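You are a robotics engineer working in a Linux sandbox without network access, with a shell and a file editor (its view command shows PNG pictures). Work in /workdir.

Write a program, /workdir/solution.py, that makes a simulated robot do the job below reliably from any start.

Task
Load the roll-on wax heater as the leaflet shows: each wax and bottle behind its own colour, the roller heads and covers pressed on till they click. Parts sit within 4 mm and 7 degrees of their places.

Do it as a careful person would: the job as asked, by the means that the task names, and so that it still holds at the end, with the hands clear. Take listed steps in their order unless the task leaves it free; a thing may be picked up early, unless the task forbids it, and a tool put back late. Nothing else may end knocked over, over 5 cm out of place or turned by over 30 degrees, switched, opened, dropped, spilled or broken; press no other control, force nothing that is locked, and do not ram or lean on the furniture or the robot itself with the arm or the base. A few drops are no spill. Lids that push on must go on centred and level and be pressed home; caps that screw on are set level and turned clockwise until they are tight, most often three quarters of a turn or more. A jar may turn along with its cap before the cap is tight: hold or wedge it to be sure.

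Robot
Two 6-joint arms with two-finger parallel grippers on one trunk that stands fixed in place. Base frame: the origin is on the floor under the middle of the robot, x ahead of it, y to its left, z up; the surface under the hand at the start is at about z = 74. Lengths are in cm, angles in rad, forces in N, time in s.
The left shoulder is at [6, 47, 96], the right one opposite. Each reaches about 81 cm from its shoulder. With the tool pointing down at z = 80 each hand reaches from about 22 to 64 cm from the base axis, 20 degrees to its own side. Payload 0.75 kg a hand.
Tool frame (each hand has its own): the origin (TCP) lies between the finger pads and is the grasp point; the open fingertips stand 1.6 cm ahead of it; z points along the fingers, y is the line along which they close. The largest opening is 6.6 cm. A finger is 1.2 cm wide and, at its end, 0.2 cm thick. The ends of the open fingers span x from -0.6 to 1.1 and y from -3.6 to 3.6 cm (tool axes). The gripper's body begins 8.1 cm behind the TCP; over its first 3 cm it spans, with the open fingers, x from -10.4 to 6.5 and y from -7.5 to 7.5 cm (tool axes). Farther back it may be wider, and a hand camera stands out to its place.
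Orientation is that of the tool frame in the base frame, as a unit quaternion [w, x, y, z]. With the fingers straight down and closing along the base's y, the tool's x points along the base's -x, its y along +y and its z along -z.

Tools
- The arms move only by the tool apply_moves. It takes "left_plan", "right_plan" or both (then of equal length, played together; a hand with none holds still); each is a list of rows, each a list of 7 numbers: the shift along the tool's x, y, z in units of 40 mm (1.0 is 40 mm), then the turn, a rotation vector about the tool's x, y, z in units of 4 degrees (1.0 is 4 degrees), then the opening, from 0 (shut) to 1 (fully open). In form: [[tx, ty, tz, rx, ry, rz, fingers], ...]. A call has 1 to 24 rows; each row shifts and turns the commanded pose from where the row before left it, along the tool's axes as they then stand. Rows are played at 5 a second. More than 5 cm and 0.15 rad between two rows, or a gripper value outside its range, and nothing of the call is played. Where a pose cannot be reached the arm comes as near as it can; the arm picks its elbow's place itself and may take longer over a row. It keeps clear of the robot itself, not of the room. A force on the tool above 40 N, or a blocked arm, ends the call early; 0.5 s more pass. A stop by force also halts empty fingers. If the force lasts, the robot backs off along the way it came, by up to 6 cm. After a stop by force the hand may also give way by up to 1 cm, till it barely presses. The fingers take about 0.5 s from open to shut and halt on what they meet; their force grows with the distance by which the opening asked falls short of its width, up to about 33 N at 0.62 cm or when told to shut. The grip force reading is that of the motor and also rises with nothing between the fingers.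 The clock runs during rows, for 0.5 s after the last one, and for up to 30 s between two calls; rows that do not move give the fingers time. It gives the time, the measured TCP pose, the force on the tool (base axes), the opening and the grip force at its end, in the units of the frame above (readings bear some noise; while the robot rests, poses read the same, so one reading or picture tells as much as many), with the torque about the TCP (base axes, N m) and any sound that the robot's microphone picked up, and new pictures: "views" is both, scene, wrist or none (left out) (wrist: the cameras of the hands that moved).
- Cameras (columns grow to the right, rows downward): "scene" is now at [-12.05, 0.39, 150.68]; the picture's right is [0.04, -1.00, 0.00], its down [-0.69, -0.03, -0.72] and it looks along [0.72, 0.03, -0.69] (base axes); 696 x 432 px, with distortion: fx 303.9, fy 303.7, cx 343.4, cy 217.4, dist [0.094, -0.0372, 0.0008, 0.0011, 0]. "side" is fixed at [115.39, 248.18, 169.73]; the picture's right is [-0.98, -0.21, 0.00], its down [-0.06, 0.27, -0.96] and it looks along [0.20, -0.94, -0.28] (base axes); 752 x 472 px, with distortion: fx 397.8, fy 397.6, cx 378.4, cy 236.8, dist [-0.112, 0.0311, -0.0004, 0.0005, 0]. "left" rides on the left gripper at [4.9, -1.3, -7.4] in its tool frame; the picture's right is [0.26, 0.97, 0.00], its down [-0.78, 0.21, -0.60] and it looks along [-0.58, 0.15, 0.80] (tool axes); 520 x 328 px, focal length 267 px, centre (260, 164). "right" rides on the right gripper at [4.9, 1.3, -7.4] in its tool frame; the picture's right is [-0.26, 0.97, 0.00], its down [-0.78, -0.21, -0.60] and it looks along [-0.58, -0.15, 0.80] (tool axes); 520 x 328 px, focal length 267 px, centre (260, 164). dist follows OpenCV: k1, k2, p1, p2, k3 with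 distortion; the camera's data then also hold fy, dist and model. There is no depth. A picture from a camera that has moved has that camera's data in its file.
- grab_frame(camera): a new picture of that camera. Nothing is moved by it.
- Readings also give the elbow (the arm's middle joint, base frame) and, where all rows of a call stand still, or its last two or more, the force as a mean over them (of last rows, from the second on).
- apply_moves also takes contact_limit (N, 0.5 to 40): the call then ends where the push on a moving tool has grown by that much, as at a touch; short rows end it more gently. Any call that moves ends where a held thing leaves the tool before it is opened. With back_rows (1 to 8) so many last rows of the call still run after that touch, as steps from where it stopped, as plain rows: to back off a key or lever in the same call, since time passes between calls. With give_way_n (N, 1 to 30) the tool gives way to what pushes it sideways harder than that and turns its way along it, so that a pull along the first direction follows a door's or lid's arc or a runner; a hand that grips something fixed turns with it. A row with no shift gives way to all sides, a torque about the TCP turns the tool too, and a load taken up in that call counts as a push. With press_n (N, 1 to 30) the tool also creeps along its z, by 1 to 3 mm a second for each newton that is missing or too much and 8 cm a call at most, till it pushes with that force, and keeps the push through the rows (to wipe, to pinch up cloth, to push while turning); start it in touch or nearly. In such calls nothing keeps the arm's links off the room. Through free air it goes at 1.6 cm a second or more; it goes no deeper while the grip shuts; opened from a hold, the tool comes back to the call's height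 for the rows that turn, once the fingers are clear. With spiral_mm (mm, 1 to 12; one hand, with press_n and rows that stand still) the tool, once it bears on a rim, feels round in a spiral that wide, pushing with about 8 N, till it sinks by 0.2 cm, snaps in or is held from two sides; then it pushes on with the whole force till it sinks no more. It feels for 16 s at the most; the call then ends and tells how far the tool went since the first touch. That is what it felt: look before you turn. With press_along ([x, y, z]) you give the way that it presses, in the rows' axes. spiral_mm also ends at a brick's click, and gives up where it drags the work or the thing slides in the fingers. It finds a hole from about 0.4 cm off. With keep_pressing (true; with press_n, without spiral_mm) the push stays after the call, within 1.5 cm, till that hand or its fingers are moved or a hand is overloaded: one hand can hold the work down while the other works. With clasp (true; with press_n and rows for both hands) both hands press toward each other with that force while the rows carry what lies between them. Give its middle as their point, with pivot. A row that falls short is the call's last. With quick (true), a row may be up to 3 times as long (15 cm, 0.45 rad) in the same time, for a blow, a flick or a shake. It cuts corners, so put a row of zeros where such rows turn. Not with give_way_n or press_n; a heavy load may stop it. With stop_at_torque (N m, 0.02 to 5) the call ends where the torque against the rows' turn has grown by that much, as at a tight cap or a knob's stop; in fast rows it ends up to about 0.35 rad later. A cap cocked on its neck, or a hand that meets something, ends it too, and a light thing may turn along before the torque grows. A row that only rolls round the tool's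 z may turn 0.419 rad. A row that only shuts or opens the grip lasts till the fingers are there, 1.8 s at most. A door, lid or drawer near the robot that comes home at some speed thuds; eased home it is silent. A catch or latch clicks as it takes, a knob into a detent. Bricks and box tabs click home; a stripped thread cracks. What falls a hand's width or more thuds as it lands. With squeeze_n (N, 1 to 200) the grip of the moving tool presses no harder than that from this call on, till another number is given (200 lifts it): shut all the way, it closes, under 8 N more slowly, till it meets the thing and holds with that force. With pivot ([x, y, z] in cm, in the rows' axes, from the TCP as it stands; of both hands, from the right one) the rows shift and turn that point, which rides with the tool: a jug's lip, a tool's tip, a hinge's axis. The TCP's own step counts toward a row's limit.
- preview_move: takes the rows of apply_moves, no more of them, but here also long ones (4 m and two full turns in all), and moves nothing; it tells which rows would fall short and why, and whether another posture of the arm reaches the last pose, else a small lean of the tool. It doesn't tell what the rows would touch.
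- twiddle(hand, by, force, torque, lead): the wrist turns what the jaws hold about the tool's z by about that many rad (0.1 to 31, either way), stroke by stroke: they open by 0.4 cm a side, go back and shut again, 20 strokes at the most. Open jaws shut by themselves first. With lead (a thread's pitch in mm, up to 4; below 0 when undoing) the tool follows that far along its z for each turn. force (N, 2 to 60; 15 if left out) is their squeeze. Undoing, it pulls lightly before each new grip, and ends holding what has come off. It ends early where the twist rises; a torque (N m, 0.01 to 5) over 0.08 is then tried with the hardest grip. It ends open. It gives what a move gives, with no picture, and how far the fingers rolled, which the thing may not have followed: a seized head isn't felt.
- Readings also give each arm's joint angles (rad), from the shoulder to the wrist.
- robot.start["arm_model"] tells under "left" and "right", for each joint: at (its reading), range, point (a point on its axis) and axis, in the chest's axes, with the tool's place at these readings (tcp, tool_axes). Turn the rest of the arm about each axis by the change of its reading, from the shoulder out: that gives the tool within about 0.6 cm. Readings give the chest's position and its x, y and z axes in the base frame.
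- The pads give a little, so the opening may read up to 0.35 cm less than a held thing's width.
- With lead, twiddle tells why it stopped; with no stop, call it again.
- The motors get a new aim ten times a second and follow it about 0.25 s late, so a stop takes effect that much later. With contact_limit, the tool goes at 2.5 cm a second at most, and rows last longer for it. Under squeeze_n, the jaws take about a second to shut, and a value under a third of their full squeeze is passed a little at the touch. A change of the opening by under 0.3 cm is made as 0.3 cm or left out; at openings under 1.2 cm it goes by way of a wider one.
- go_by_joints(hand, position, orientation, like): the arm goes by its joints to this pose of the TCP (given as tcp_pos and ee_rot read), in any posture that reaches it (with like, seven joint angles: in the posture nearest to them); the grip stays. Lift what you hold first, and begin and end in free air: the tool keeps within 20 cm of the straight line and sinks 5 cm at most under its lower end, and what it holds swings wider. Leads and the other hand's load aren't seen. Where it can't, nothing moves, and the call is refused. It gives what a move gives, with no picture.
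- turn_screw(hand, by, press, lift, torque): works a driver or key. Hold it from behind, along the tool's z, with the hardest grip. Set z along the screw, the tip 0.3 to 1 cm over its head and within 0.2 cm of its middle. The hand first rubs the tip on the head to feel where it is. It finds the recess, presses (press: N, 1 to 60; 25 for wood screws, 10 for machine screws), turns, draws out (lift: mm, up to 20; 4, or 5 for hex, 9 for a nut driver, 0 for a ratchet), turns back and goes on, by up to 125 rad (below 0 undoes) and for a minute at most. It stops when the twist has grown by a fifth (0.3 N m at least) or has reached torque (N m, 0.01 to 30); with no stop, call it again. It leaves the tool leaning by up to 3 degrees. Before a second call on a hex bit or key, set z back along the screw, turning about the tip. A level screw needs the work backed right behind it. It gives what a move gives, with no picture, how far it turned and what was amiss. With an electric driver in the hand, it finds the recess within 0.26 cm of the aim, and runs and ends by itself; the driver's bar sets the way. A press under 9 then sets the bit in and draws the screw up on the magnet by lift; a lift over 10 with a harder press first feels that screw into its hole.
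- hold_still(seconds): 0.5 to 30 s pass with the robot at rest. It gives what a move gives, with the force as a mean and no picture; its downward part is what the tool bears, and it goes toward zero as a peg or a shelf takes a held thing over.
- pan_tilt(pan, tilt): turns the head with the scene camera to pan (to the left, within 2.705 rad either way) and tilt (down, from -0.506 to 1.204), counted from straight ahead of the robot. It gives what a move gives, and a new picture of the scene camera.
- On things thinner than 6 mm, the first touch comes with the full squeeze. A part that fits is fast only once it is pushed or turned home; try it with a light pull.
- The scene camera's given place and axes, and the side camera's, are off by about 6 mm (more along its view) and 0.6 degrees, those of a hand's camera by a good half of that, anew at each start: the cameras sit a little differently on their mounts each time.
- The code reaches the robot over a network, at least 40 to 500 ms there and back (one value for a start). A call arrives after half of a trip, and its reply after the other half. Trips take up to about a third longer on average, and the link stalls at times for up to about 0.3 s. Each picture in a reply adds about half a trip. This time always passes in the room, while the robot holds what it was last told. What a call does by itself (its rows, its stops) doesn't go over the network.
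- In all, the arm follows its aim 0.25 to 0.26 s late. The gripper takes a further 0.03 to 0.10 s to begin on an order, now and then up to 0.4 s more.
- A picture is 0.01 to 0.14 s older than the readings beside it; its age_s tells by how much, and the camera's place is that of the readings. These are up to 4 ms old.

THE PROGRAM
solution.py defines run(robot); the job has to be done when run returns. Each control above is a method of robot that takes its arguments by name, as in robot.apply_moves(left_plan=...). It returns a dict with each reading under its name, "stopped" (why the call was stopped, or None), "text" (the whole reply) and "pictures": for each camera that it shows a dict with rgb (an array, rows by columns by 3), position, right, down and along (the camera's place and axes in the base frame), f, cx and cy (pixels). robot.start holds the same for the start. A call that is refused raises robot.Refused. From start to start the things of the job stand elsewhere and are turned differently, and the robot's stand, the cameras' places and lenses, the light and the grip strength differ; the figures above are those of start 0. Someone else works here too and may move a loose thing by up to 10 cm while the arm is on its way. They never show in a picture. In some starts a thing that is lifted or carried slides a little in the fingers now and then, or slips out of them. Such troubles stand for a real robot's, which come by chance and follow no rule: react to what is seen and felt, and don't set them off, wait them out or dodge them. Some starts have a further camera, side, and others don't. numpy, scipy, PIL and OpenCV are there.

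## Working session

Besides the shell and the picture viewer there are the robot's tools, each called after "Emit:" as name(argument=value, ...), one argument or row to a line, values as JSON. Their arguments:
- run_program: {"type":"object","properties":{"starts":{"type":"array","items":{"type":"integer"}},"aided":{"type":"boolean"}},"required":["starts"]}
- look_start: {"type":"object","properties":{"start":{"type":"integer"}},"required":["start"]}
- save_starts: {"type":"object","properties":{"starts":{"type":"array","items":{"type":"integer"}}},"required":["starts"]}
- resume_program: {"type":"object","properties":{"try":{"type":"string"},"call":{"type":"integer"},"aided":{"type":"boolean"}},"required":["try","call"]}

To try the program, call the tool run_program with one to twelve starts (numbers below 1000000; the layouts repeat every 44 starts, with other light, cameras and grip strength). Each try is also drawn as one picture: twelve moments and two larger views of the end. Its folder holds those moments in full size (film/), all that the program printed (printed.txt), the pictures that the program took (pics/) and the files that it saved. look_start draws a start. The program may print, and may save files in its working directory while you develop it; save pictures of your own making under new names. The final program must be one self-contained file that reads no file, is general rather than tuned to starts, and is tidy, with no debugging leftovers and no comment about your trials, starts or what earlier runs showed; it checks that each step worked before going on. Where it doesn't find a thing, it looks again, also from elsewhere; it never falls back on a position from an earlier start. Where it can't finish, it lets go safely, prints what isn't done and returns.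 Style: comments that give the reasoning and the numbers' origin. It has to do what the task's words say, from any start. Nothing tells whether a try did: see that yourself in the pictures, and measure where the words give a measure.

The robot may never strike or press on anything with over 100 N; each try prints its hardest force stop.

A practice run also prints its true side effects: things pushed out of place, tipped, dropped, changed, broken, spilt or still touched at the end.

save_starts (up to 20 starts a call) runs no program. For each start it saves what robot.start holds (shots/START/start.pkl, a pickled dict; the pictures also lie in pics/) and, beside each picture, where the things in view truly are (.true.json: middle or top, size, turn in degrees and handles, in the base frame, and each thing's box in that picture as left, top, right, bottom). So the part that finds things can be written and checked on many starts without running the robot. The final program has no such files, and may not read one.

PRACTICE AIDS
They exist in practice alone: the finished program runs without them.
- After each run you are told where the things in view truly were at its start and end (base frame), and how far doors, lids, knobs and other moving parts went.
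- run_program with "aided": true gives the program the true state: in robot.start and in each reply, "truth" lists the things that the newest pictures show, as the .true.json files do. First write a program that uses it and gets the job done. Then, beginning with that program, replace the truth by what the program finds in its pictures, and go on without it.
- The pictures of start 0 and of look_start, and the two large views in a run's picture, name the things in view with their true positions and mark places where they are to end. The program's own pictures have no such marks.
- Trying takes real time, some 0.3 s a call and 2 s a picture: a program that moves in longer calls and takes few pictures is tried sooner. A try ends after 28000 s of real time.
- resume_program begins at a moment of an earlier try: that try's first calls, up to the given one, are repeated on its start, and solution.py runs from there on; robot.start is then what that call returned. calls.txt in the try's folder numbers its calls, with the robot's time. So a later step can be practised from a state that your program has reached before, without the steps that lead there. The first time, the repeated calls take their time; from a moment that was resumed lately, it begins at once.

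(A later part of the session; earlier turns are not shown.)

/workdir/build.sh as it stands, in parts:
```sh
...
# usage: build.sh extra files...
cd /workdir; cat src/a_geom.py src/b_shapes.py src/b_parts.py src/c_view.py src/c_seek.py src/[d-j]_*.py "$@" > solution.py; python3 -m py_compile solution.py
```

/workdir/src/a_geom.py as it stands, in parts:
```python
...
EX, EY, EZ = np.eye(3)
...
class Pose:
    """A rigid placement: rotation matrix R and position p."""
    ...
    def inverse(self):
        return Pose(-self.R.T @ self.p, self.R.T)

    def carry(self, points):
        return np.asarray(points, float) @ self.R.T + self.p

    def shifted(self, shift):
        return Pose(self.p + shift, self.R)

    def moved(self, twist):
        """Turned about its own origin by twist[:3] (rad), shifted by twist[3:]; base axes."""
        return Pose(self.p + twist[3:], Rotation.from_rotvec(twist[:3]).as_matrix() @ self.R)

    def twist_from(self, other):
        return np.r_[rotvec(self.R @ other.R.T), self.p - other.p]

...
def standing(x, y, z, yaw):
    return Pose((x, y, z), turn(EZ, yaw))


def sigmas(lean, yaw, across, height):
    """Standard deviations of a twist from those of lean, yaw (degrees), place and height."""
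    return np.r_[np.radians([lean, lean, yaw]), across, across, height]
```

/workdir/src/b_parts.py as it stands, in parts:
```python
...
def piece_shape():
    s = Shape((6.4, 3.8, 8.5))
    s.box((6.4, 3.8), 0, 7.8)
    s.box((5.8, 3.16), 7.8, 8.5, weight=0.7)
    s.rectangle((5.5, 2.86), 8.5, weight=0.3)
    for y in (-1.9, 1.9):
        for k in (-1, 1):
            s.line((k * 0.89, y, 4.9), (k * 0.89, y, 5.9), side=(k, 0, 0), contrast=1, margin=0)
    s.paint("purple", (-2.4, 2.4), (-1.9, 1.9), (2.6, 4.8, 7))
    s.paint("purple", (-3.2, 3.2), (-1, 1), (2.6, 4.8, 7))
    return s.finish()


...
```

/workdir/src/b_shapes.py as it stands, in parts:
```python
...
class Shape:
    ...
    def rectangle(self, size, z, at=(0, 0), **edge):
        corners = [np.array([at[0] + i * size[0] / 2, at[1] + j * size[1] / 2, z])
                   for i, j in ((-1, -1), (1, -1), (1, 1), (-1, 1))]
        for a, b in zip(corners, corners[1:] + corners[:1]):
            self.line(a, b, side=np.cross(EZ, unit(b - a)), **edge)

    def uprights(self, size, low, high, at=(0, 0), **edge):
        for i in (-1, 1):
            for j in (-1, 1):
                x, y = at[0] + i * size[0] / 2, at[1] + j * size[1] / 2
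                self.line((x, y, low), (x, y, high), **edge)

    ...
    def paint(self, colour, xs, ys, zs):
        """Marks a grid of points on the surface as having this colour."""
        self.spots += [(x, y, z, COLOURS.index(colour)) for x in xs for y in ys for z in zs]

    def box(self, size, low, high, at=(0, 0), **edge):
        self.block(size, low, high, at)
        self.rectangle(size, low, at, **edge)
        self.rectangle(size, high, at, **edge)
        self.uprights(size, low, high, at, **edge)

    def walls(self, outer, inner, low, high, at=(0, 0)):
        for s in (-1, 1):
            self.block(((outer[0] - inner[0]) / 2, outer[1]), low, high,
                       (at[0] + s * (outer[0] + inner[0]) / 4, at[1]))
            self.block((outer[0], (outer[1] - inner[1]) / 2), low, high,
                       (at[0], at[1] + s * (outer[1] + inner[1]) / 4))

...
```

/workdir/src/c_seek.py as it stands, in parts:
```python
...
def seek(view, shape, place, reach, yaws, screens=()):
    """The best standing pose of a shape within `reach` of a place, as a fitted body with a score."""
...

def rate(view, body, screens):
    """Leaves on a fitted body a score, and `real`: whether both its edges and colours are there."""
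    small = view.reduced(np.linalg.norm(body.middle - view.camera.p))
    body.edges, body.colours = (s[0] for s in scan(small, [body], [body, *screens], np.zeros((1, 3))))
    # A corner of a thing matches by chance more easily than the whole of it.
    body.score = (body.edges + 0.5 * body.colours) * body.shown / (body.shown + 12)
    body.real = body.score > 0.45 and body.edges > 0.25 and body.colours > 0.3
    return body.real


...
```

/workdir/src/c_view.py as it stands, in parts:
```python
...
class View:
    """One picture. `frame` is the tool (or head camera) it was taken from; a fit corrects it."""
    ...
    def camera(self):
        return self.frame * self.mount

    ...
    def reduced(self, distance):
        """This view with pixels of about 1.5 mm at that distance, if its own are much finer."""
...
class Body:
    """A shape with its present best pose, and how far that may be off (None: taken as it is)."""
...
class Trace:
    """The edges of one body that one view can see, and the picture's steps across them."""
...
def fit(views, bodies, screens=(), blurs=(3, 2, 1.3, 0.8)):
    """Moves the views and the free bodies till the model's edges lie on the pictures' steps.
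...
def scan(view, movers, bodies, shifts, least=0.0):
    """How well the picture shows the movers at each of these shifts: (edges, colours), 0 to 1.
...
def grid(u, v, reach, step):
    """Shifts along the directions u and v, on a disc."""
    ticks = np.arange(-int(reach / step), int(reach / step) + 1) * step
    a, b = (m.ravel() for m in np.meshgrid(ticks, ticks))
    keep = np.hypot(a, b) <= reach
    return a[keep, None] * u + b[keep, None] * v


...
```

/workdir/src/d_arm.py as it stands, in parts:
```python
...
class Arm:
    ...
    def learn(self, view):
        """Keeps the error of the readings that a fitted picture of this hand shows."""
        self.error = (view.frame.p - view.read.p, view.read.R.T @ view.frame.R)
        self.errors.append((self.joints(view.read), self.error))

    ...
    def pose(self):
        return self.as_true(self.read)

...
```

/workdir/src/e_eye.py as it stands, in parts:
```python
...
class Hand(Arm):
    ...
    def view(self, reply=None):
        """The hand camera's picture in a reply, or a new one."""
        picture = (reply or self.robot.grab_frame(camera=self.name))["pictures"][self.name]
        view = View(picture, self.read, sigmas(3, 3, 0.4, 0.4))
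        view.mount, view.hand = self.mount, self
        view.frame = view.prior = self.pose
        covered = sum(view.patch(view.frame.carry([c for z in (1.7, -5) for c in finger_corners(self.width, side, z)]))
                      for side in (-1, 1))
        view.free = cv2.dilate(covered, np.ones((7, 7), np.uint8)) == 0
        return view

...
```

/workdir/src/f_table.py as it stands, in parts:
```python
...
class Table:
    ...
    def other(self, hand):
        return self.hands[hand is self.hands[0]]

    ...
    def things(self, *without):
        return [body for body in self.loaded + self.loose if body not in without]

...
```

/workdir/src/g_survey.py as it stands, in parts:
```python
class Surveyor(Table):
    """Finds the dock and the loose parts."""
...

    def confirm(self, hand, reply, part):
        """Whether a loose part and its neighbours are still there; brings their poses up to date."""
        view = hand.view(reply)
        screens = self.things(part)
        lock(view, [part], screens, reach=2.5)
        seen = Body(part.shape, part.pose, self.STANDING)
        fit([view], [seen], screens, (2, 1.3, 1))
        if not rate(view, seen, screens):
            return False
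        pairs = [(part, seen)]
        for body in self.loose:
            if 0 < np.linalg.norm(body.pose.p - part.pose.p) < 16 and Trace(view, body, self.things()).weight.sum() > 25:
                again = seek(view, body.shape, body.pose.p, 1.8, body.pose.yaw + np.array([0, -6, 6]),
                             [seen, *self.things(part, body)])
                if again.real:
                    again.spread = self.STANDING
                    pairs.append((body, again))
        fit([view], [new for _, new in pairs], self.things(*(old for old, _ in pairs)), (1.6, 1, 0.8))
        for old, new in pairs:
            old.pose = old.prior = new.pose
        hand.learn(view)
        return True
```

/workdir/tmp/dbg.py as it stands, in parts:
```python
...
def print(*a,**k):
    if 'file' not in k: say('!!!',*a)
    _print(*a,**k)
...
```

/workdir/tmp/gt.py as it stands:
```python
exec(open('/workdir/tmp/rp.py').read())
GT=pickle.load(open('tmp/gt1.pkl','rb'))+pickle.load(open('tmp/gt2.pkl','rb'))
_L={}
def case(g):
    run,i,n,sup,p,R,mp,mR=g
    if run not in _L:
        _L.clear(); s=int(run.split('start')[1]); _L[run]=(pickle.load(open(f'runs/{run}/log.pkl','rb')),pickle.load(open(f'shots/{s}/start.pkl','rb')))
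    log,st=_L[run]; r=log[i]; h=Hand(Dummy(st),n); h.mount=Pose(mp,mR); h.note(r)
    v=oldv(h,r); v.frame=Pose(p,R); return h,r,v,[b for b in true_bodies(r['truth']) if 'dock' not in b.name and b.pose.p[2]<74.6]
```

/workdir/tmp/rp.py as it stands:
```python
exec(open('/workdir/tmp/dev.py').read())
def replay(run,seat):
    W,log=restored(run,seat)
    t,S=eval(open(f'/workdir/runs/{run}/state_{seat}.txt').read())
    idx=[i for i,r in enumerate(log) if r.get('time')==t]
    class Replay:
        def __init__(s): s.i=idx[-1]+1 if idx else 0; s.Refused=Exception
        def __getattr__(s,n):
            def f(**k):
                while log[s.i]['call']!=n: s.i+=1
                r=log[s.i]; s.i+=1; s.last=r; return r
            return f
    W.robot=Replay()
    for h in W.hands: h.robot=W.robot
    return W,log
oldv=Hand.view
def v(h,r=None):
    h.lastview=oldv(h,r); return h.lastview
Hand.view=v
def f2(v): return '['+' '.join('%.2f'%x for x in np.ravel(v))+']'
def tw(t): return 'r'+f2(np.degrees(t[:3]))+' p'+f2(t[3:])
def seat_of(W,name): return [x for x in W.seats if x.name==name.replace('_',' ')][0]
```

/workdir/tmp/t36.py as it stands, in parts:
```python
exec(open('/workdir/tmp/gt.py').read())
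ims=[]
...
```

View /workdir/tmp/a.png

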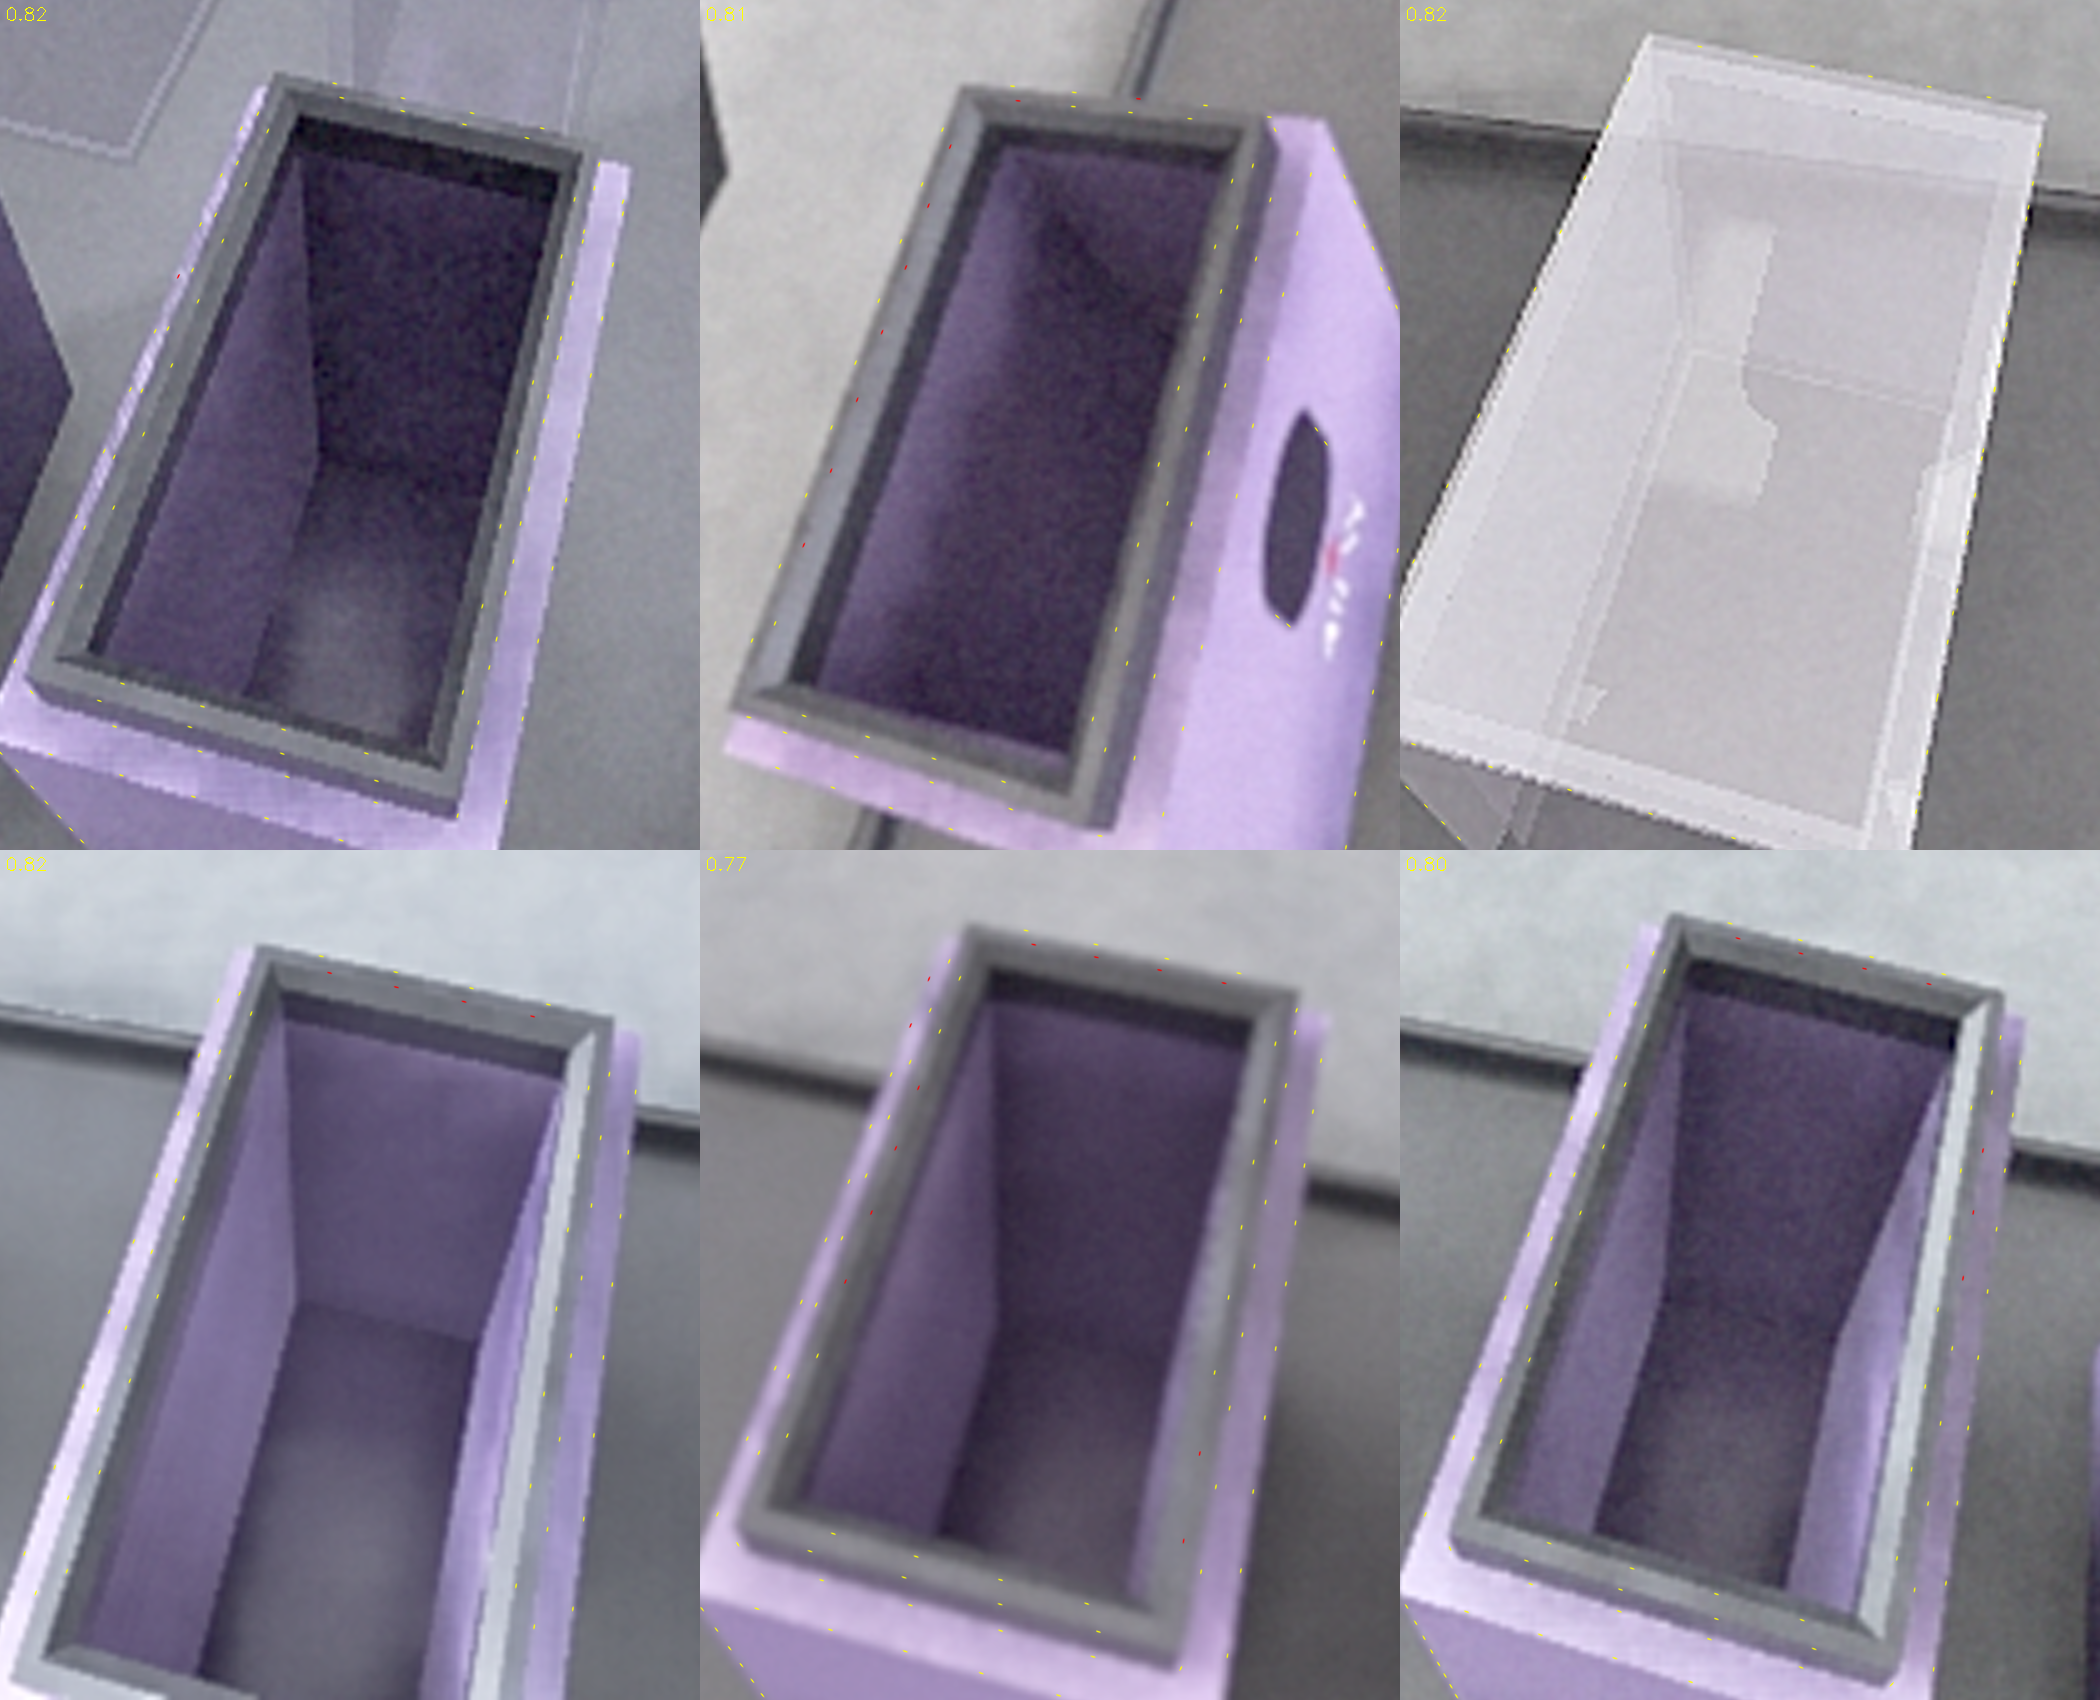

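```bash
cd /workdir && cat > tmp/t37.py <<'E'
exec(open('/workdir/tmp/gt.py').read())
half=int(sys.argv[1]); rng=np.random.default_rng(half); R=[]; t0=time.time()
for g in GT[half::2]:
    if g[3]<.55 or g[4][2]>91 or g[5][2,2]>-.8 or abs(g[4][1])<15 or g[4][0]<40: continue
    h,r,v,B=case(g); true=v.frame
    def off(b):
        d=true.inverse().carry(b.pose.carry((0,0,b.shape.size[2]))); return np.hypot(d[0],d[1])
    b=min(B,key=off); k=B.index(b)
    for x in B: x.spread=sigmas(.2,1,.1,.1)
    fit([v],B,(),(1.3,1,.8)); true=v.frame; rel=true.inverse()*b.pose
    for n in range(4):
        W=Surveyor.__new__(Surveyor); W.dock=None; W.seats=[]; c=rng.normal(size=3)*(.7,.7,0)
        W.loose=[Body(x.shape,standing(*(x.pose.p+c+rng.normal(size=3)*(.2,.2,0)),x.pose.yaw+2*rng.normal()),W.STANDING) for x in B]
        h.error=(np.zeros(3),h.read.R.T@true.R@Rotation.from_rotvec(np.radians(2.2)*rng.normal(size=3)).as_matrix())
        ok=W.confirm(h,r,W.loose[k]); p=W.loose[k]
        e=(h.pose*rel).twist_from(p.pose); e[2]=0 if p.shape.round else e[2]; top=(h.pose*rel).carry((0,0,p.shape.size[2]))-p.pose.carry((0,0,p.shape.size[2]))
        R.append((ok,np.linalg.norm(top),np.degrees(np.linalg.norm(e[:3]))))
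        if not ok or R[-1][1]>.3 or R[-1][2]>3: print(g[:3],p.shape.size,ok,f2(top),tw(e),'c',f2(c))
R=np.array(R); ok=R[:,0]>0; print(len(R),'fail',(~ok).sum(),'bad',(ok&((R[:,1]>.3)|(R[:,2]>3))).sum(),'median',np.median(R[ok],0),'90%',np.percentile(R[ok],90,axis=0),'%.1f s each'%((time.time()-t0)/len(R)))
E
cat > tmp/both.sh <<'E'
#!/bin/bash
f=$1; shift
OMP_NUM_THREADS=1 python3 $f 0 "$@" > tmp/o1 2>&1 & OMP_NUM_THREADS=1 python3 $f 1 "$@" > tmp/o2 2>&1; wait; cat tmp/o1 tmp/o2
E
chmod +x tmp/both.sh; tmp/both.sh tmp/t37.py | cut -c1-170
```

```text
('017_start2', 41, 'left') [6.4 3.8 8.5] True [0.05 0.34 0.14] r[0.47 2.54 0.17] p[-0.32 0.41 0.15] c [1.30 -0.67 -0.00]
('017_start3', 38, 'left') [6.4 3.8 8.5] True [-0.06 0.41 0.60] r[1.67 -3.71 0.10] p[0.49 0.66 0.62] c [-0.71 -1.33 -0.00]
('017_start3', 38, 'left') [6.4 3.8 8.5] True [-0.12 0.01 0.47] r[-0.27 -0.45 4.06] p[-0.06 -0.02 0.47] c [0.58 -0.69 0.00]
('017_start3', 63, 'left') [6.4 3.8 8.5] True [0.03 -0.31 0.03] r[2.02 3.52 0.14] p[-0.49 -0.02 0.06] c [-0.19 1.25 -0.00]
('017_start3', 88, 'left') [6.4 3.8 8.5] True [-0.14 -0.13 0.01] r[-4.33 4.10 5.44] p[-0.72 -0.80 0.05] c [0.15 1.40 0.00]
('017_start3', 211, 'right') [5.  2.4 2.8] True [-0.03 -0.02 0.12] r[-3.69 -0.48 -0.18] p[-0.01 -0.20 0.13] c [0.35 1.00 -0.00]
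('017_start3', 237, 'right') [5.  2.4 2.8] True [-0.02 -0.30 -0.07] r[0.96 -1.43 0.14] p[0.05 -0.25 -0.07] c [-0.02 0.97 -0.00]
('017_start3', 264, 'right') [5.  2.4 2.8] True [0.07 -0.56 -0.15] r[0.05 -0.16 0.01] p[0.07 -0.56 -0.15] c [-0.43 1.79 0.00]
('017_start3', 264, 'right') [5.  2.4 2.8] True [0.07 -0.59 -0.11] r[0.40 -0.79 0.02] p[0.11 -0.57 -0.11] c [-0.29 1.99 0.00]
('017_start3', 291, 'left') [6.4  3.8  5.85] True [-0.26 0.12 0.27] r[0.17 -5.32 3.77] p[0.28 0.16 0.30] c [0.32 -0.16 0.00]
('017_start3', 291, 'left') [6.4  3.8  5.85] True [0.17 -1.27 -0.77] r[-0.86 -1.57 0.20] p[0.33 -1.36 -0.77] c [-0.12 1.81 0.00]
('017_start3', 313, 'left') [6.4  3.8  5.85] True [-0.01 -0.45 -0.12] r[4.96 -0.71 0.26] p[0.06 0.05 -0.10] c [0.07 0.99 -0.00]
('017_start3', 313, 'left') [6.4  3.8  5.85] True [-0.02 0.26 0.07] r[-2.00 -2.98 0.23] p[0.28 0.05 0.09] c [0.57 -0.73 0.00]
('017_start3', 334, 'left') [6.4  3.8  5.85] True [-0.04 -0.89 -0.00] r[0.51 -0.02 0.01] p[-0.04 -0.84 -0.00] c [-0.64 1.03 0.00]
('017_start3', 334, 'left') [6.4  3.8  5.85] True [-0.03 -0.87 -0.00] r[-0.85 0.04 -0.07] p[-0.04 -0.96 0.00] c [-0.15 0.82 -0.00]
('017_start3', 334, 'left') [6.4  3.8  5.85] True [0.00 -0.31 0.00] r[-0.00 0.03 0.03] p[-0.00 -0.31 0.00] c [0.09 1.06 0.00]
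('017_start4', 48, 'left') [6.4 3.8 8.5] False [0.12 1.19 0.06] r[-0.98 2.16 -1.73] p[-0.21 1.05 0.07] c [-0.73 -1.10 0.00]
('017_start4', 48, 'left') [6.4 3.8 8.5] False [1.05 -0.20 0.07] r[0.53 -2.37 1.81] p[1.40 -0.12 0.08] c [-0.73 0.21 0.00]
('017_start4', 48, 'left') [6.4 3.8 8.5] False [-0.63 -0.05 0.05] r[-0.40 2.81 2.61] p[-1.04 -0.12 0.06] c [0.56 -0.09 0.00]
('017_start4', 48, 'left') [6.4 3.8 8.5] False [0.13 -0.01 0.01] r[2.05 2.51 4.50] p[-0.25 0.28 0.02] c [-0.61 0.08 0.00]
('017_start5', 63, 'left') [6.4 3.8 8.5] False [-1.60 2.32 0.03] r[2.01 1.71 9.35] p[-1.88 2.60 0.04] c [1.33 -1.65 -0.00]
('017_start5', 89, 'left') [6.4 3.8 8.5] True [0.11 -0.04 -0.11] r[-1.07 4.12 10.54] p[-0.48 -0.25 -0.09] c [0.28 0.54 -0.00]
('017_start5', 196, 'right') [ 5.   2.4 10.6] True [-0.01 0.58 -0.05] r[-3.23 -0.02 -0.36] p[-0.01 -0.01 -0.03] c [0.10 -1.43 0.00]
('017_start5', 231, 'right') [5.  2.4 2.8] True [-0.04 -0.31 -0.01] r[0.53 0.10 -0.06] p[-0.05 -0.28 -0.01] c [-0.73 0.63 -0.00]
('017_start5', 231, 'right') [5.  2.4 2.8] True [-0.02 -0.31 -0.01] r[0.60 0.10 -0.06] p[-0.03 -0.29 -0.01] c [-0.27 1.21 0.00]
('017_start5', 231, 'right') [5.  2.4 2.8] True [0.06 0.60 0.01] r[-2.48 0.04 -0.30] p[0.06 0.48 0.01] c [1.59 -2.01 -0.00]
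('017_start5', 255, 'right') [5.  2.4 2.8] True [0.00 0.22 0.00] r[-3.55 -0.02 -0.25] p[0.00 0.04 0.01] c [-0.69 0.56 0.00]
('017_start5', 282, 'right') [5.  2.4 2.8] True [-0.01 0.40 0.02] r[0.09 0.39 0.25] p[-0.03 0.40 0.02] c [-0.78 0.91 -0.00]
('017_start5', 282, 'right') [5.  2.4 2.8] True [-0.04 0.40 -0.00] r[0.05 0.10 0.22] p[-0.04 0.40 -0.00] c [-0.15 0.20 0.00]
('017_start6', 36, 'left') [6.4 3.8 8.5] True [0.03 0.35 0.06] r[-2.13 1.73 0.17] p[-0.23 0.04 0.07] c [-0.08 -1.28 -0.00]
('017_start6', 76, 'left') [6.4 3.8 8.5] True [-0.03 -0.42 0.59] r[0.07 -1.50 -0.09] p[0.20 -0.41 0.59] c [0.00 1.04 -0.00]
('017_start6', 76, 'left') [6.4 3.8 8.5] True [0.02 -0.31 0.01] r[1.66 0.10 0.25] p[0.01 -0.06 0.02] c [-0.32 0.31 0.00]
('017_start6', 78, 'left') [6.4 3.8 8.5] True [0.28 -0.02 0.18] r[-2.29 7.61 1.93] p[-0.84 -0.37 0.26] c [-1.01 -0.10 0.00]
('017_start6', 105, 'left') [6.4 3.8 8.5] True [-0.03 0.20 -0.23] r[-2.70 -0.26 0.67] p[0.01 -0.20 -0.22] c [-0.12 0.55 -0.00]
('017_start6', 105, 'left') [6.4 3.8 8.5] True [-0.25 -0.12 -0.58] r[-6.82 1.83 -3.57] p[-0.56 -1.12 -0.52] c [1.55 0.15 0.00]
('017_start6', 105, 'left') [6.4 3.8 8.5] True [-0.04 0.20 -0.23] r[-2.66 -0.20 0.66] p[-0.00 -0.19 -0.22] c [-0.37 0.27 -0.00]
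('017_start6', 105, 'left') [6.4 3.8 8.5] True [-0.04 0.19 -0.23] r[-2.85 -0.62 0.73] p[0.05 -0.23 -0.22] c [0.08 -0.35 -0.00]
('017_start6', 107, 'left') [6.4 3.8 8.5] True [-0.07 -0.08 -0.66] r[3.37 -1.51 -0.83] p[0.16 0.42 -0.65] c [-0.44 1.12 -0.00]
('017_start6', 107, 'left') [6.4 3.8 8.5] True [-0.01 0.11 0.01] r[-3.24 -0.76 0.05] p[0.10 -0.38 0.02] c [-0.43 0.30 -0.00]
('017_start6', 107, 'left') [6.4 3.8 8.5] True [-0.32 -0.22 -0.85] r[3.27 -3.14 0.06] p[0.15 0.26 -0.83] c [0.90 0.69 -0.00]
('017_start6', 107, 'left') [6.4 3.8 8.5] True [-0.03 0.26 -0.14] r[-5.93 -1.15 0.28] p[0.14 -0.62 -0.09] c [0.56 -0.39 -0.00]
152 fail 5 bad 36 median [1.   0.02 0.22] 90% [1.   0.4  3.42] 0.2 s each
('017_start1', 28, 'left') [6.4 3.8 8.5] True [0.02 0.34 0.06] r[-4.51 -1.92 0.09] p[0.30 -0.33 0.09] c [-0.69 -0.78 0.00]
('017_start2', 40, 'left') [6.4 3.8 8.5] True [-0.04 -0.34 0.04] r[2.41 0.17 -0.03] p[-0.06 0.02 0.05] c [0.22 1.30 -0.00]
('017_start2', 93, 'left') [6.4 3.8 8.5] True [0.03 0.32 0.16] r[-2.66 4.27 -0.98] p[-0.61 -0.07 0.19] c [-0.94 -1.17 -0.00]
('017_start2', 95, 'left') [6.4 3.8 8.5] True [-0.59 0.21 0.76] r[1.05 -2.99 0.50] p[-0.15 0.36 0.78] c [1.17 -0.82 0.00]
('017_start2', 95, 'left') [6.4 3.8 8.5] True [-0.01 0.33 0.07] r[-3.00 0.00 -0.93] p[-0.02 -0.11 0.08] c [-1.02 -1.66 0.00]
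('017_start3', 37, 'left') [6.4 3.8 8.5] True [-0.00 0.08 0.37] r[-1.77 -0.64 -0.08] p[0.09 -0.18 0.38] c [-0.89 -1.11 -0.00]
('017_start3', 37, 'left') [6.4 3.8 8.5] True [-0.03 -0.33 0.56] r[0.08 -0.64 0.04] p[0.06 -0.32 0.56] c [-1.33 -0.04 0.00]
('017_start3', 37, 'left') [6.4 3.8 8.5] True [0.00 0.07 0.34] r[-1.39 -0.54 -0.02] p[0.08 -0.14 0.34] c [0.00 -0.60 0.00]
('017_start3', 62, 'left') [6.4 3.8 8.5] True [0.17 -0.22 1.23] r[-1.91 -0.73 -0.06] p[0.28 -0.51 1.24] c [1.45 0.15 0.00]
('017_start3', 265, 'right') [5.  2.4 2.8] True [0.07 -0.76 -0.10] r[0.88 -1.07 0.02] p[0.13 -0.72 -0.10] c [-0.65 0.67 -0.00]
('017_start3', 265, 'right') [5.  2.4 2.8] True [0.07 -0.77 -0.08] r[0.58 -1.17 -0.05] p[0.13 -0.75 -0.08] c [-0.14 1.82 0.00]
('017_start3', 335, 'left') [6.4  3.8  5.85] True [0.02 0.03 0.13] r[2.22 4.55 -0.14] p[-0.45 0.25 0.15] c [-1.64 -0.56 0.00]
('017_start3', 335, 'left') [6.4  3.8  5.85] True [-0.32 0.10 0.55] r[1.84 -3.19 0.56] p[-0.00 0.29 0.56] c [0.09 -0.52 0.00]
('017_start3', 358, 'left') [3.2  3.2  9.45] True [-0.26 -0.02 0.30] r[0.06 -0.94 0.00] p[-0.11 -0.01 0.30] c [-0.27 1.18 0.00]
('017_start4', 47, 'left') [6.4 3.8 8.5] True [0.13 -0.01 0.07] r[-1.33 5.87 0.70] p[-0.74 -0.21 0.12] c [-2.04 -0.13 -0.00]
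('017_start4', 49, 'left') [6.4 3.8 8.5] True [-2.99 1.32 0.01] r[0.92 2.42 0.06] p[-3.35 1.45 0.02] c [1.45 -1.37 -0.00]
('017_start4', 49, 'left') [6.4 3.8 8.5] False [0.83 0.15 0.06] r[0.58 1.00 -2.55] p[0.68 0.24 0.06] c [-0.95 -0.16 0.00]
('017_start4', 49, 'left') [6.4 3.8 8.5] False [-0.10 -0.44 0.05] r[0.67 2.03 -5.03] p[-0.40 -0.33 0.06] c [0.35 0.23 0.00]
('017_start4', 49, 'left') [6.4 3.8 8.5] False [0.92 0.62 0.13] r[-2.47 -0.88 -0.29] p[1.05 0.25 0.14] c [-0.77 -0.51 -0.00]
('017_start5', 37, 'left') [6.4 3.8 8.5] False [-0.10 1.59 0.01] r[-0.38 2.05 4.72] p[-0.40 1.52 0.02] c [0.17 -1.37 -0.00]
('017_start5', 197, 'right') [ 5.   2.4 10.6] True [-0.00 0.43 -0.02] r[-2.28 -0.04 -0.22] p[0.00 0.01 -0.01] c [-0.20 -1.53 0.00]
('017_start5', 230, 'right') [5.  2.4 2.8] True [-0.01 -0.04 -0.01] r[-4.32 0.61 -0.24] p[-0.04 -0.25 -0.00] c [0.72 -0.50 -0.00]
('017_start5', 256, 'right') [5.  2.4 2.8] True [0.00 0.32 0.05] r[-0.25 -0.06 -0.03] p[0.01 0.31 0.05] c [-1.06 -1.05 0.00]
('017_start5', 256, 'right') [5.  2.4 2.8] True [0.06 0.60 0.05] r[-0.82 1.43 -0.14] p[-0.01 0.56 0.05] c [-0.80 -0.72 0.00]
('017_start5', 256, 'right') [5.  2.4 2.8] True [0.02 0.60 0.05] r[-0.95 1.45 -0.12] p[-0.05 0.55 0.05] c [0.09 -1.47 0.00]
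('017_start5', 281, 'right') [5.  2.4 2.8] True [-0.08 0.42 -0.10] r[-2.24 -0.36 -0.04] p[-0.06 0.31 -0.09] c [0.12 -1.81 -0.00]
('017_start5', 281, 'right') [5.  2.4 2.8] True [-0.01 -0.34 0.02] r[-0.71 -1.46 -0.08] p[0.06 -0.37 0.02] c [0.24 0.35 0.00]
('017_start6', 37, 'left') [6.4 3.8 8.5] True [0.05 -0.07 0.56] r[-1.45 -2.80 0.10] p[0.47 -0.28 0.57] c [1.16 0.14 0.00]
('017_start6', 77, 'left') [6.4 3.8 8.5] True [-0.02 -0.43 0.42] r[2.22 1.05 -0.03] p[-0.17 -0.10 0.42] c [0.32 1.28 -0.00]
('017_start6', 77, 'left') [6.4 3.8 8.5] True [0.20 -0.65 1.16] r[2.97 -2.38 -0.12] p[0.56 -0.21 1.17] c [-0.42 1.16 0.00]
('017_start6', 104, 'left') [6.4 3.8 8.5] True [-0.13 0.19 -0.03] r[-2.16 -0.03 -2.85] p[-0.13 -0.13 -0.02] c [0.36 -1.01 0.00]
('017_start6', 104, 'left') [6.4 3.8 8.5] True [-0.10 0.22 -0.73] r[-0.70 -0.64 -0.14] p[-0.00 0.12 -0.73] c [-0.20 -0.18 0.00]
('017_start6', 104, 'left') [6.4 3.8 8.5] True [-0.09 0.23 -0.72] r[-0.64 -0.66 -0.11] p[0.00 0.13 -0.72] c [-0.64 0.27 0.00]
('017_start6', 106, 'left') [6.4 3.8 8.5] True [0.01 0.41 0.42] r[-2.18 -1.50 0.06] p[0.23 0.08 0.43] c [0.65 -0.90 -0.00]
('017_start6', 138, 'right') [ 5.   2.4 10.6] True [0.04 0.41 0.00] r[-0.12 0.01 0.01] p[0.04 0.39 0.00] c [-1.06 -1.95 0.00]
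152 fail 4 bad 31 median [1.   0.02 0.25] 90% [1.   0.48 2.38] 0.2 s each
```

```bash
cd /workdir && python3 - <<'E'
def sub(f,a,b,n=1):
    s=open(f).read(); assert s.count(a)>=1,(f,a); open(f,'w').write(s.replace(a,b) if n==0 else s.replace(a,b,n))
sub('src/b_parts.py','''    s.box((5.8, 3.16), 7.8, 8.5, weight=0.7)
    s.rectangle((5.5, 2.86), 8.5, weight=0.3)
''','''    s.walls((5.8, 3.16), (5.1, 2.5), 7.7, 8.2)
    s.walls((5.8, 3.16), (5.5, 2.86), 7.7, 8.5)
    for size, z, weight in (((5.8, 3.16), 7.8, 0.7), ((5.8, 3.16), 8.5, 0.7), ((5.1, 2.5), 7.8, 0.7), ((5.1, 2.5), 8.2, 0.4)):
        s.rectangle(size, z, weight=weight)
    s.uprights((5.8, 3.16), 7.8, 8.5, weight=0.7)
''')
sub('src/e_eye.py','''        view = View(picture, self.read, sigmas(3, 3, 0.4, 0.4))
        view.mount, view.hand = self.mount, self
        view.frame = view.prior = self.pose
''','''        # The readings are off by degrees, but they place the TCP to 2 or 3 mm.
        view = View(picture, self.read, sigmas(3, 3, 0.25, 0.25))
        view.mount, view.hand = self.mount, self
        view.frame, view.prior = self.pose, Pose(self.read.p, self.pose.R)
''')
s=open('src/g_survey.py').read(); a=s.index('    def confirm(')
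s=s[:a]+'''    def confirm(self, hand, reply, part):
        """Whether a loose part is still there; brings it and its neighbours up to date."""
        view = hand.view(reply)
        group = [body for body in self.loose if body is part or np.linalg.norm(body.pose.p - part.pose.p) < 16
                 and Trace(view, body, self.things()).weight.sum() > 12]
        screens = self.things(*group)
        seen = refind(view, group, screens, self.STANDING)
        if not seen[group.index(part)].real:
            return False
        for old, new in zip(group, seen):
            if new.real:
                old.pose = old.prior = new.pose
        hand.learn(view)
        return True
'''
open('src/g_survey.py','w').write(s)
s=open('src/c_seek.py').read(); a=s.index('def rate(')
s=s[:a]+'''def refind(view, bodies, screens, spread, reach=2.5, tries=6):
    """Fits standing bodies, whose places are some cm off together, and a view that leans by degrees.

    From above, a part is a nest of like rectangles that a fit easily mistakes for each other. So
    it starts from several guesses, and that one wins whose edges are there most and missed least."""
    start, guesses = view.frame, []
    distance = min(np.linalg.norm(b.middle - view.camera.p) for b in bodies)
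    shifts = grid(EX, EY, reach, 1.5 * distance / view.reduced(distance).focal[0])
    for lean, yaw in itertools.product(((0, 0), (3, 0), (-3, 0), (0, 3), (0, -3)), (0, 3.5, -3.5)):
        view.frame = start.moved(np.r_[np.radians([*lean, yaw]), 0, 0, 0])
        edges, colours = scan(view.reduced(distance), bodies, [*bodies, *screens], shifts, least=0.4)
        best = np.argmax(edges + 0.3 * colours)
        guesses.append((edges[best] + 0.3 * colours[best], view.frame, shifts[best]))
    results = []
    for _, view.frame, shift in sorted(guesses, key=lambda g: -g[0])[:tries]:
        seen = [Body(b.shape, b.pose.shifted(shift), spread) for b in bodies]
        fit([view], seen, screens, (5, 3.5, 2.3, 1.5, 1))
        results.append((sum(map(merit, seen)), view.frame, seen))
    _, view.frame, seen = max(results, key=lambda r: r[0])
    for _ in range(2):
        for k, body in enumerate(seen):
            if body.support < 0.75:
                again = seek(view, body.shape, body.pose.p, 1.5, body.pose.yaw + np.array([0, -5, 5]),
                             [*seen[:k], *seen[k + 1:], *screens])
                again.spread = spread
                seen[k] = max(body, again, key=merit)
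        fit([view], seen, screens, (2.3, 1.5, 1, 0.8))
    for k, body in enumerate(seen):
        rate(view, body, [*seen[:k], *seen[k + 1:], *screens])
    return seen


def merit(body):
    """A third of a fitted body's edge samples meet some step of the picture by chance."""
    return (body.support - 0.35) * body.shown


'''+s[a:]
open('src/c_seek.py','w').write(s)
E
tmp/both.sh tmp/t37.py | cut -c1-170
```

```text
('017_start2', 94, 'left') [6.4 3.8 8.5] True [-0.02 -0.06 0.06] r[3.01 2.01 1.19] p[-0.32 0.38 0.08] c [0.06 0.08 0.00]
('017_start3', 264, 'right') [5.  2.4 2.8] True [0.07 -0.57 -0.12] r[-0.35 -0.12 -0.03] p[0.08 -0.59 -0.12] c [-0.43 1.79 0.00]
('017_start4', 48, 'left') [6.4 3.8 8.5] False [0.11 1.18 0.08] r[-0.96 2.17 -1.73] p[-0.21 1.04 0.09] c [-0.73 -1.10 0.00]
('017_start4', 48, 'left') [6.4 3.8 8.5] False [1.04 -0.21 0.09] r[0.54 -2.36 1.81] p[1.39 -0.13 0.10] c [-0.73 0.21 0.00]
('017_start4', 48, 'left') [6.4 3.8 8.5] False [-0.63 -0.06 0.07] r[-0.39 2.82 2.61] p[-1.05 -0.12 0.08] c [0.56 -0.09 0.00]
('017_start4', 48, 'left') [6.4 3.8 8.5] False [0.13 -0.02 0.03] r[2.06 2.52 4.50] p[-0.26 0.27 0.05] c [-0.61 0.08 0.00]
('017_start5', 255, 'right') [5.  2.4 2.8] True [0.00 0.21 -0.01] r[-3.54 -0.01 -0.23] p[0.00 0.04 -0.01] c [-0.69 0.56 0.00]
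('017_start6', 105, 'left') [6.4 3.8 8.5] True [-0.04 0.20 -0.25] r[-2.26 0.07 0.58] p[-0.04 -0.13 -0.25] c [-0.12 0.55 -0.00]
('017_start6', 105, 'left') [6.4 3.8 8.5] True [-0.03 0.20 -0.23] r[-2.86 -0.12 0.66] p[-0.01 -0.22 -0.22] c [1.55 0.15 0.00]
('017_start6', 105, 'left') [6.4 3.8 8.5] True [-0.04 0.20 -0.25] r[-2.19 0.12 0.55] p[-0.05 -0.12 -0.25] c [-0.37 0.27 -0.00]
('017_start6', 105, 'left') [6.4 3.8 8.5] True [-0.04 0.20 -0.24] r[-2.67 -0.41 0.65] p[0.02 -0.20 -0.23] c [0.08 -0.35 -0.00]
('017_start6', 107, 'left') [6.4 3.8 8.5] True [-0.01 0.11 0.01] r[-3.11 -0.71 0.00] p[0.09 -0.35 0.02] c [-0.43 0.30 -0.00]
('017_start6', 107, 'left') [6.4 3.8 8.5] True [-0.02 0.11 0.01] r[-2.94 -0.79 -0.06] p[0.10 -0.32 0.02] c [0.90 0.69 -0.00]
152 fail 4 bad 9 median [1.   0.01 0.11] 90% [1.   0.11 1.67] 0.6 s each
('017_start3', 335, 'left') [6.4  3.8  5.85] True [0.02 0.03 0.13] r[1.98 4.96 -0.19] p[-0.49 0.23 0.16] c [0.23 -0.00 -0.00]
('017_start3', 335, 'left') [6.4  3.8  5.85] True [-0.34 0.06 0.65] r[9.40 -3.49 1.00] p[0.01 1.02 0.74] c [0.09 -0.52 0.00]
('017_start4', 49, 'left') [6.4 3.8 8.5] False [-1.49 1.82 0.08] r[1.16 -2.40 1.24] p[-1.14 1.99 0.08] c [1.45 -1.37 -0.00]
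('017_start4', 49, 'left') [6.4 3.8 8.5] False [0.83 0.16 0.07] r[0.57 1.02 -2.55] p[0.68 0.25 0.07] c [-0.95 -0.16 0.00]
('017_start4', 49, 'left') [6.4 3.8 8.5] False [-0.10 -0.43 0.06] r[0.65 2.05 -5.03] p[-0.40 -0.32 0.07] c [0.35 0.23 0.00]
('017_start4', 49, 'left') [6.4 3.8 8.5] False [0.92 0.63 0.14] r[-2.48 -0.86 -0.29] p[1.05 0.26 0.15] c [-0.77 -0.51 -0.00]
('017_start5', 256, 'right') [5.  2.4 2.8] True [0.00 0.31 0.06] r[-0.10 -0.12 0.00] p[0.01 0.31 0.06] c [-1.06 -1.05 0.00]
('017_start5', 256, 'right') [5.  2.4 2.8] True [0.01 0.31 0.05] r[-0.10 0.10 0.00] p[0.01 0.31 0.05] c [-0.80 -0.72 0.00]
('017_start5', 256, 'right') [5.  2.4 2.8] True [0.02 0.31 0.09] r[-0.21 1.30 -0.04] p[-0.05 0.29 0.09] c [0.09 -1.47 0.00]
('017_start5', 256, 'right') [5.  2.4 2.8] True [0.02 0.31 0.05] r[-0.16 0.09 -0.01] p[0.01 0.31 0.05] c [0.31 0.29 0.00]
('017_start6', 104, 'left') [6.4 3.8 8.5] True [-0.07 0.28 -0.56] r[-1.75 -0.46 0.12] p[-0.00 0.03 -0.55] c [0.36 -1.01 0.00]
152 fail 4 bad 7 median [1.   0.01 0.11] 90% [1.   0.19 1.32] 0.6 s each
```

```bash
cd /workdir && python3 - <<'E'
def sub(f,a,b,n=1):
    s=open(f).read(); assert s.count(a)>=1,(f,a); open(f,'w').write(s.replace(a,b) if n==0 else s.replace(a,b,n))
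sub('src/b_parts.py','''    s.paint("purple", (-3.2, 3.2), (-1, 1), (2.6, 4.8, 7))
''','''    s.paint("purple", (-3.2, 3.2), (-1, 1), (2.6, 4.8, 7))
    s.paint("purple", (-1.2, 0, 1.2), (-0.5, 0.5), [7.8])
''')
E
tmp/both.sh tmp/t37.py | cut -c1-170 | grep -v True; cp runs/017_start5/m0319.jpg tmp/a.jpg
```

```text
152 fail 0 bad 8 median [1.   0.01 0.12] 90% [1.   0.11 1.65] 0.6 s each
152 fail 0 bad 7 median [1.   0.01 0.11] 90% [1.   0.18 1.31] 0.6 s each
```

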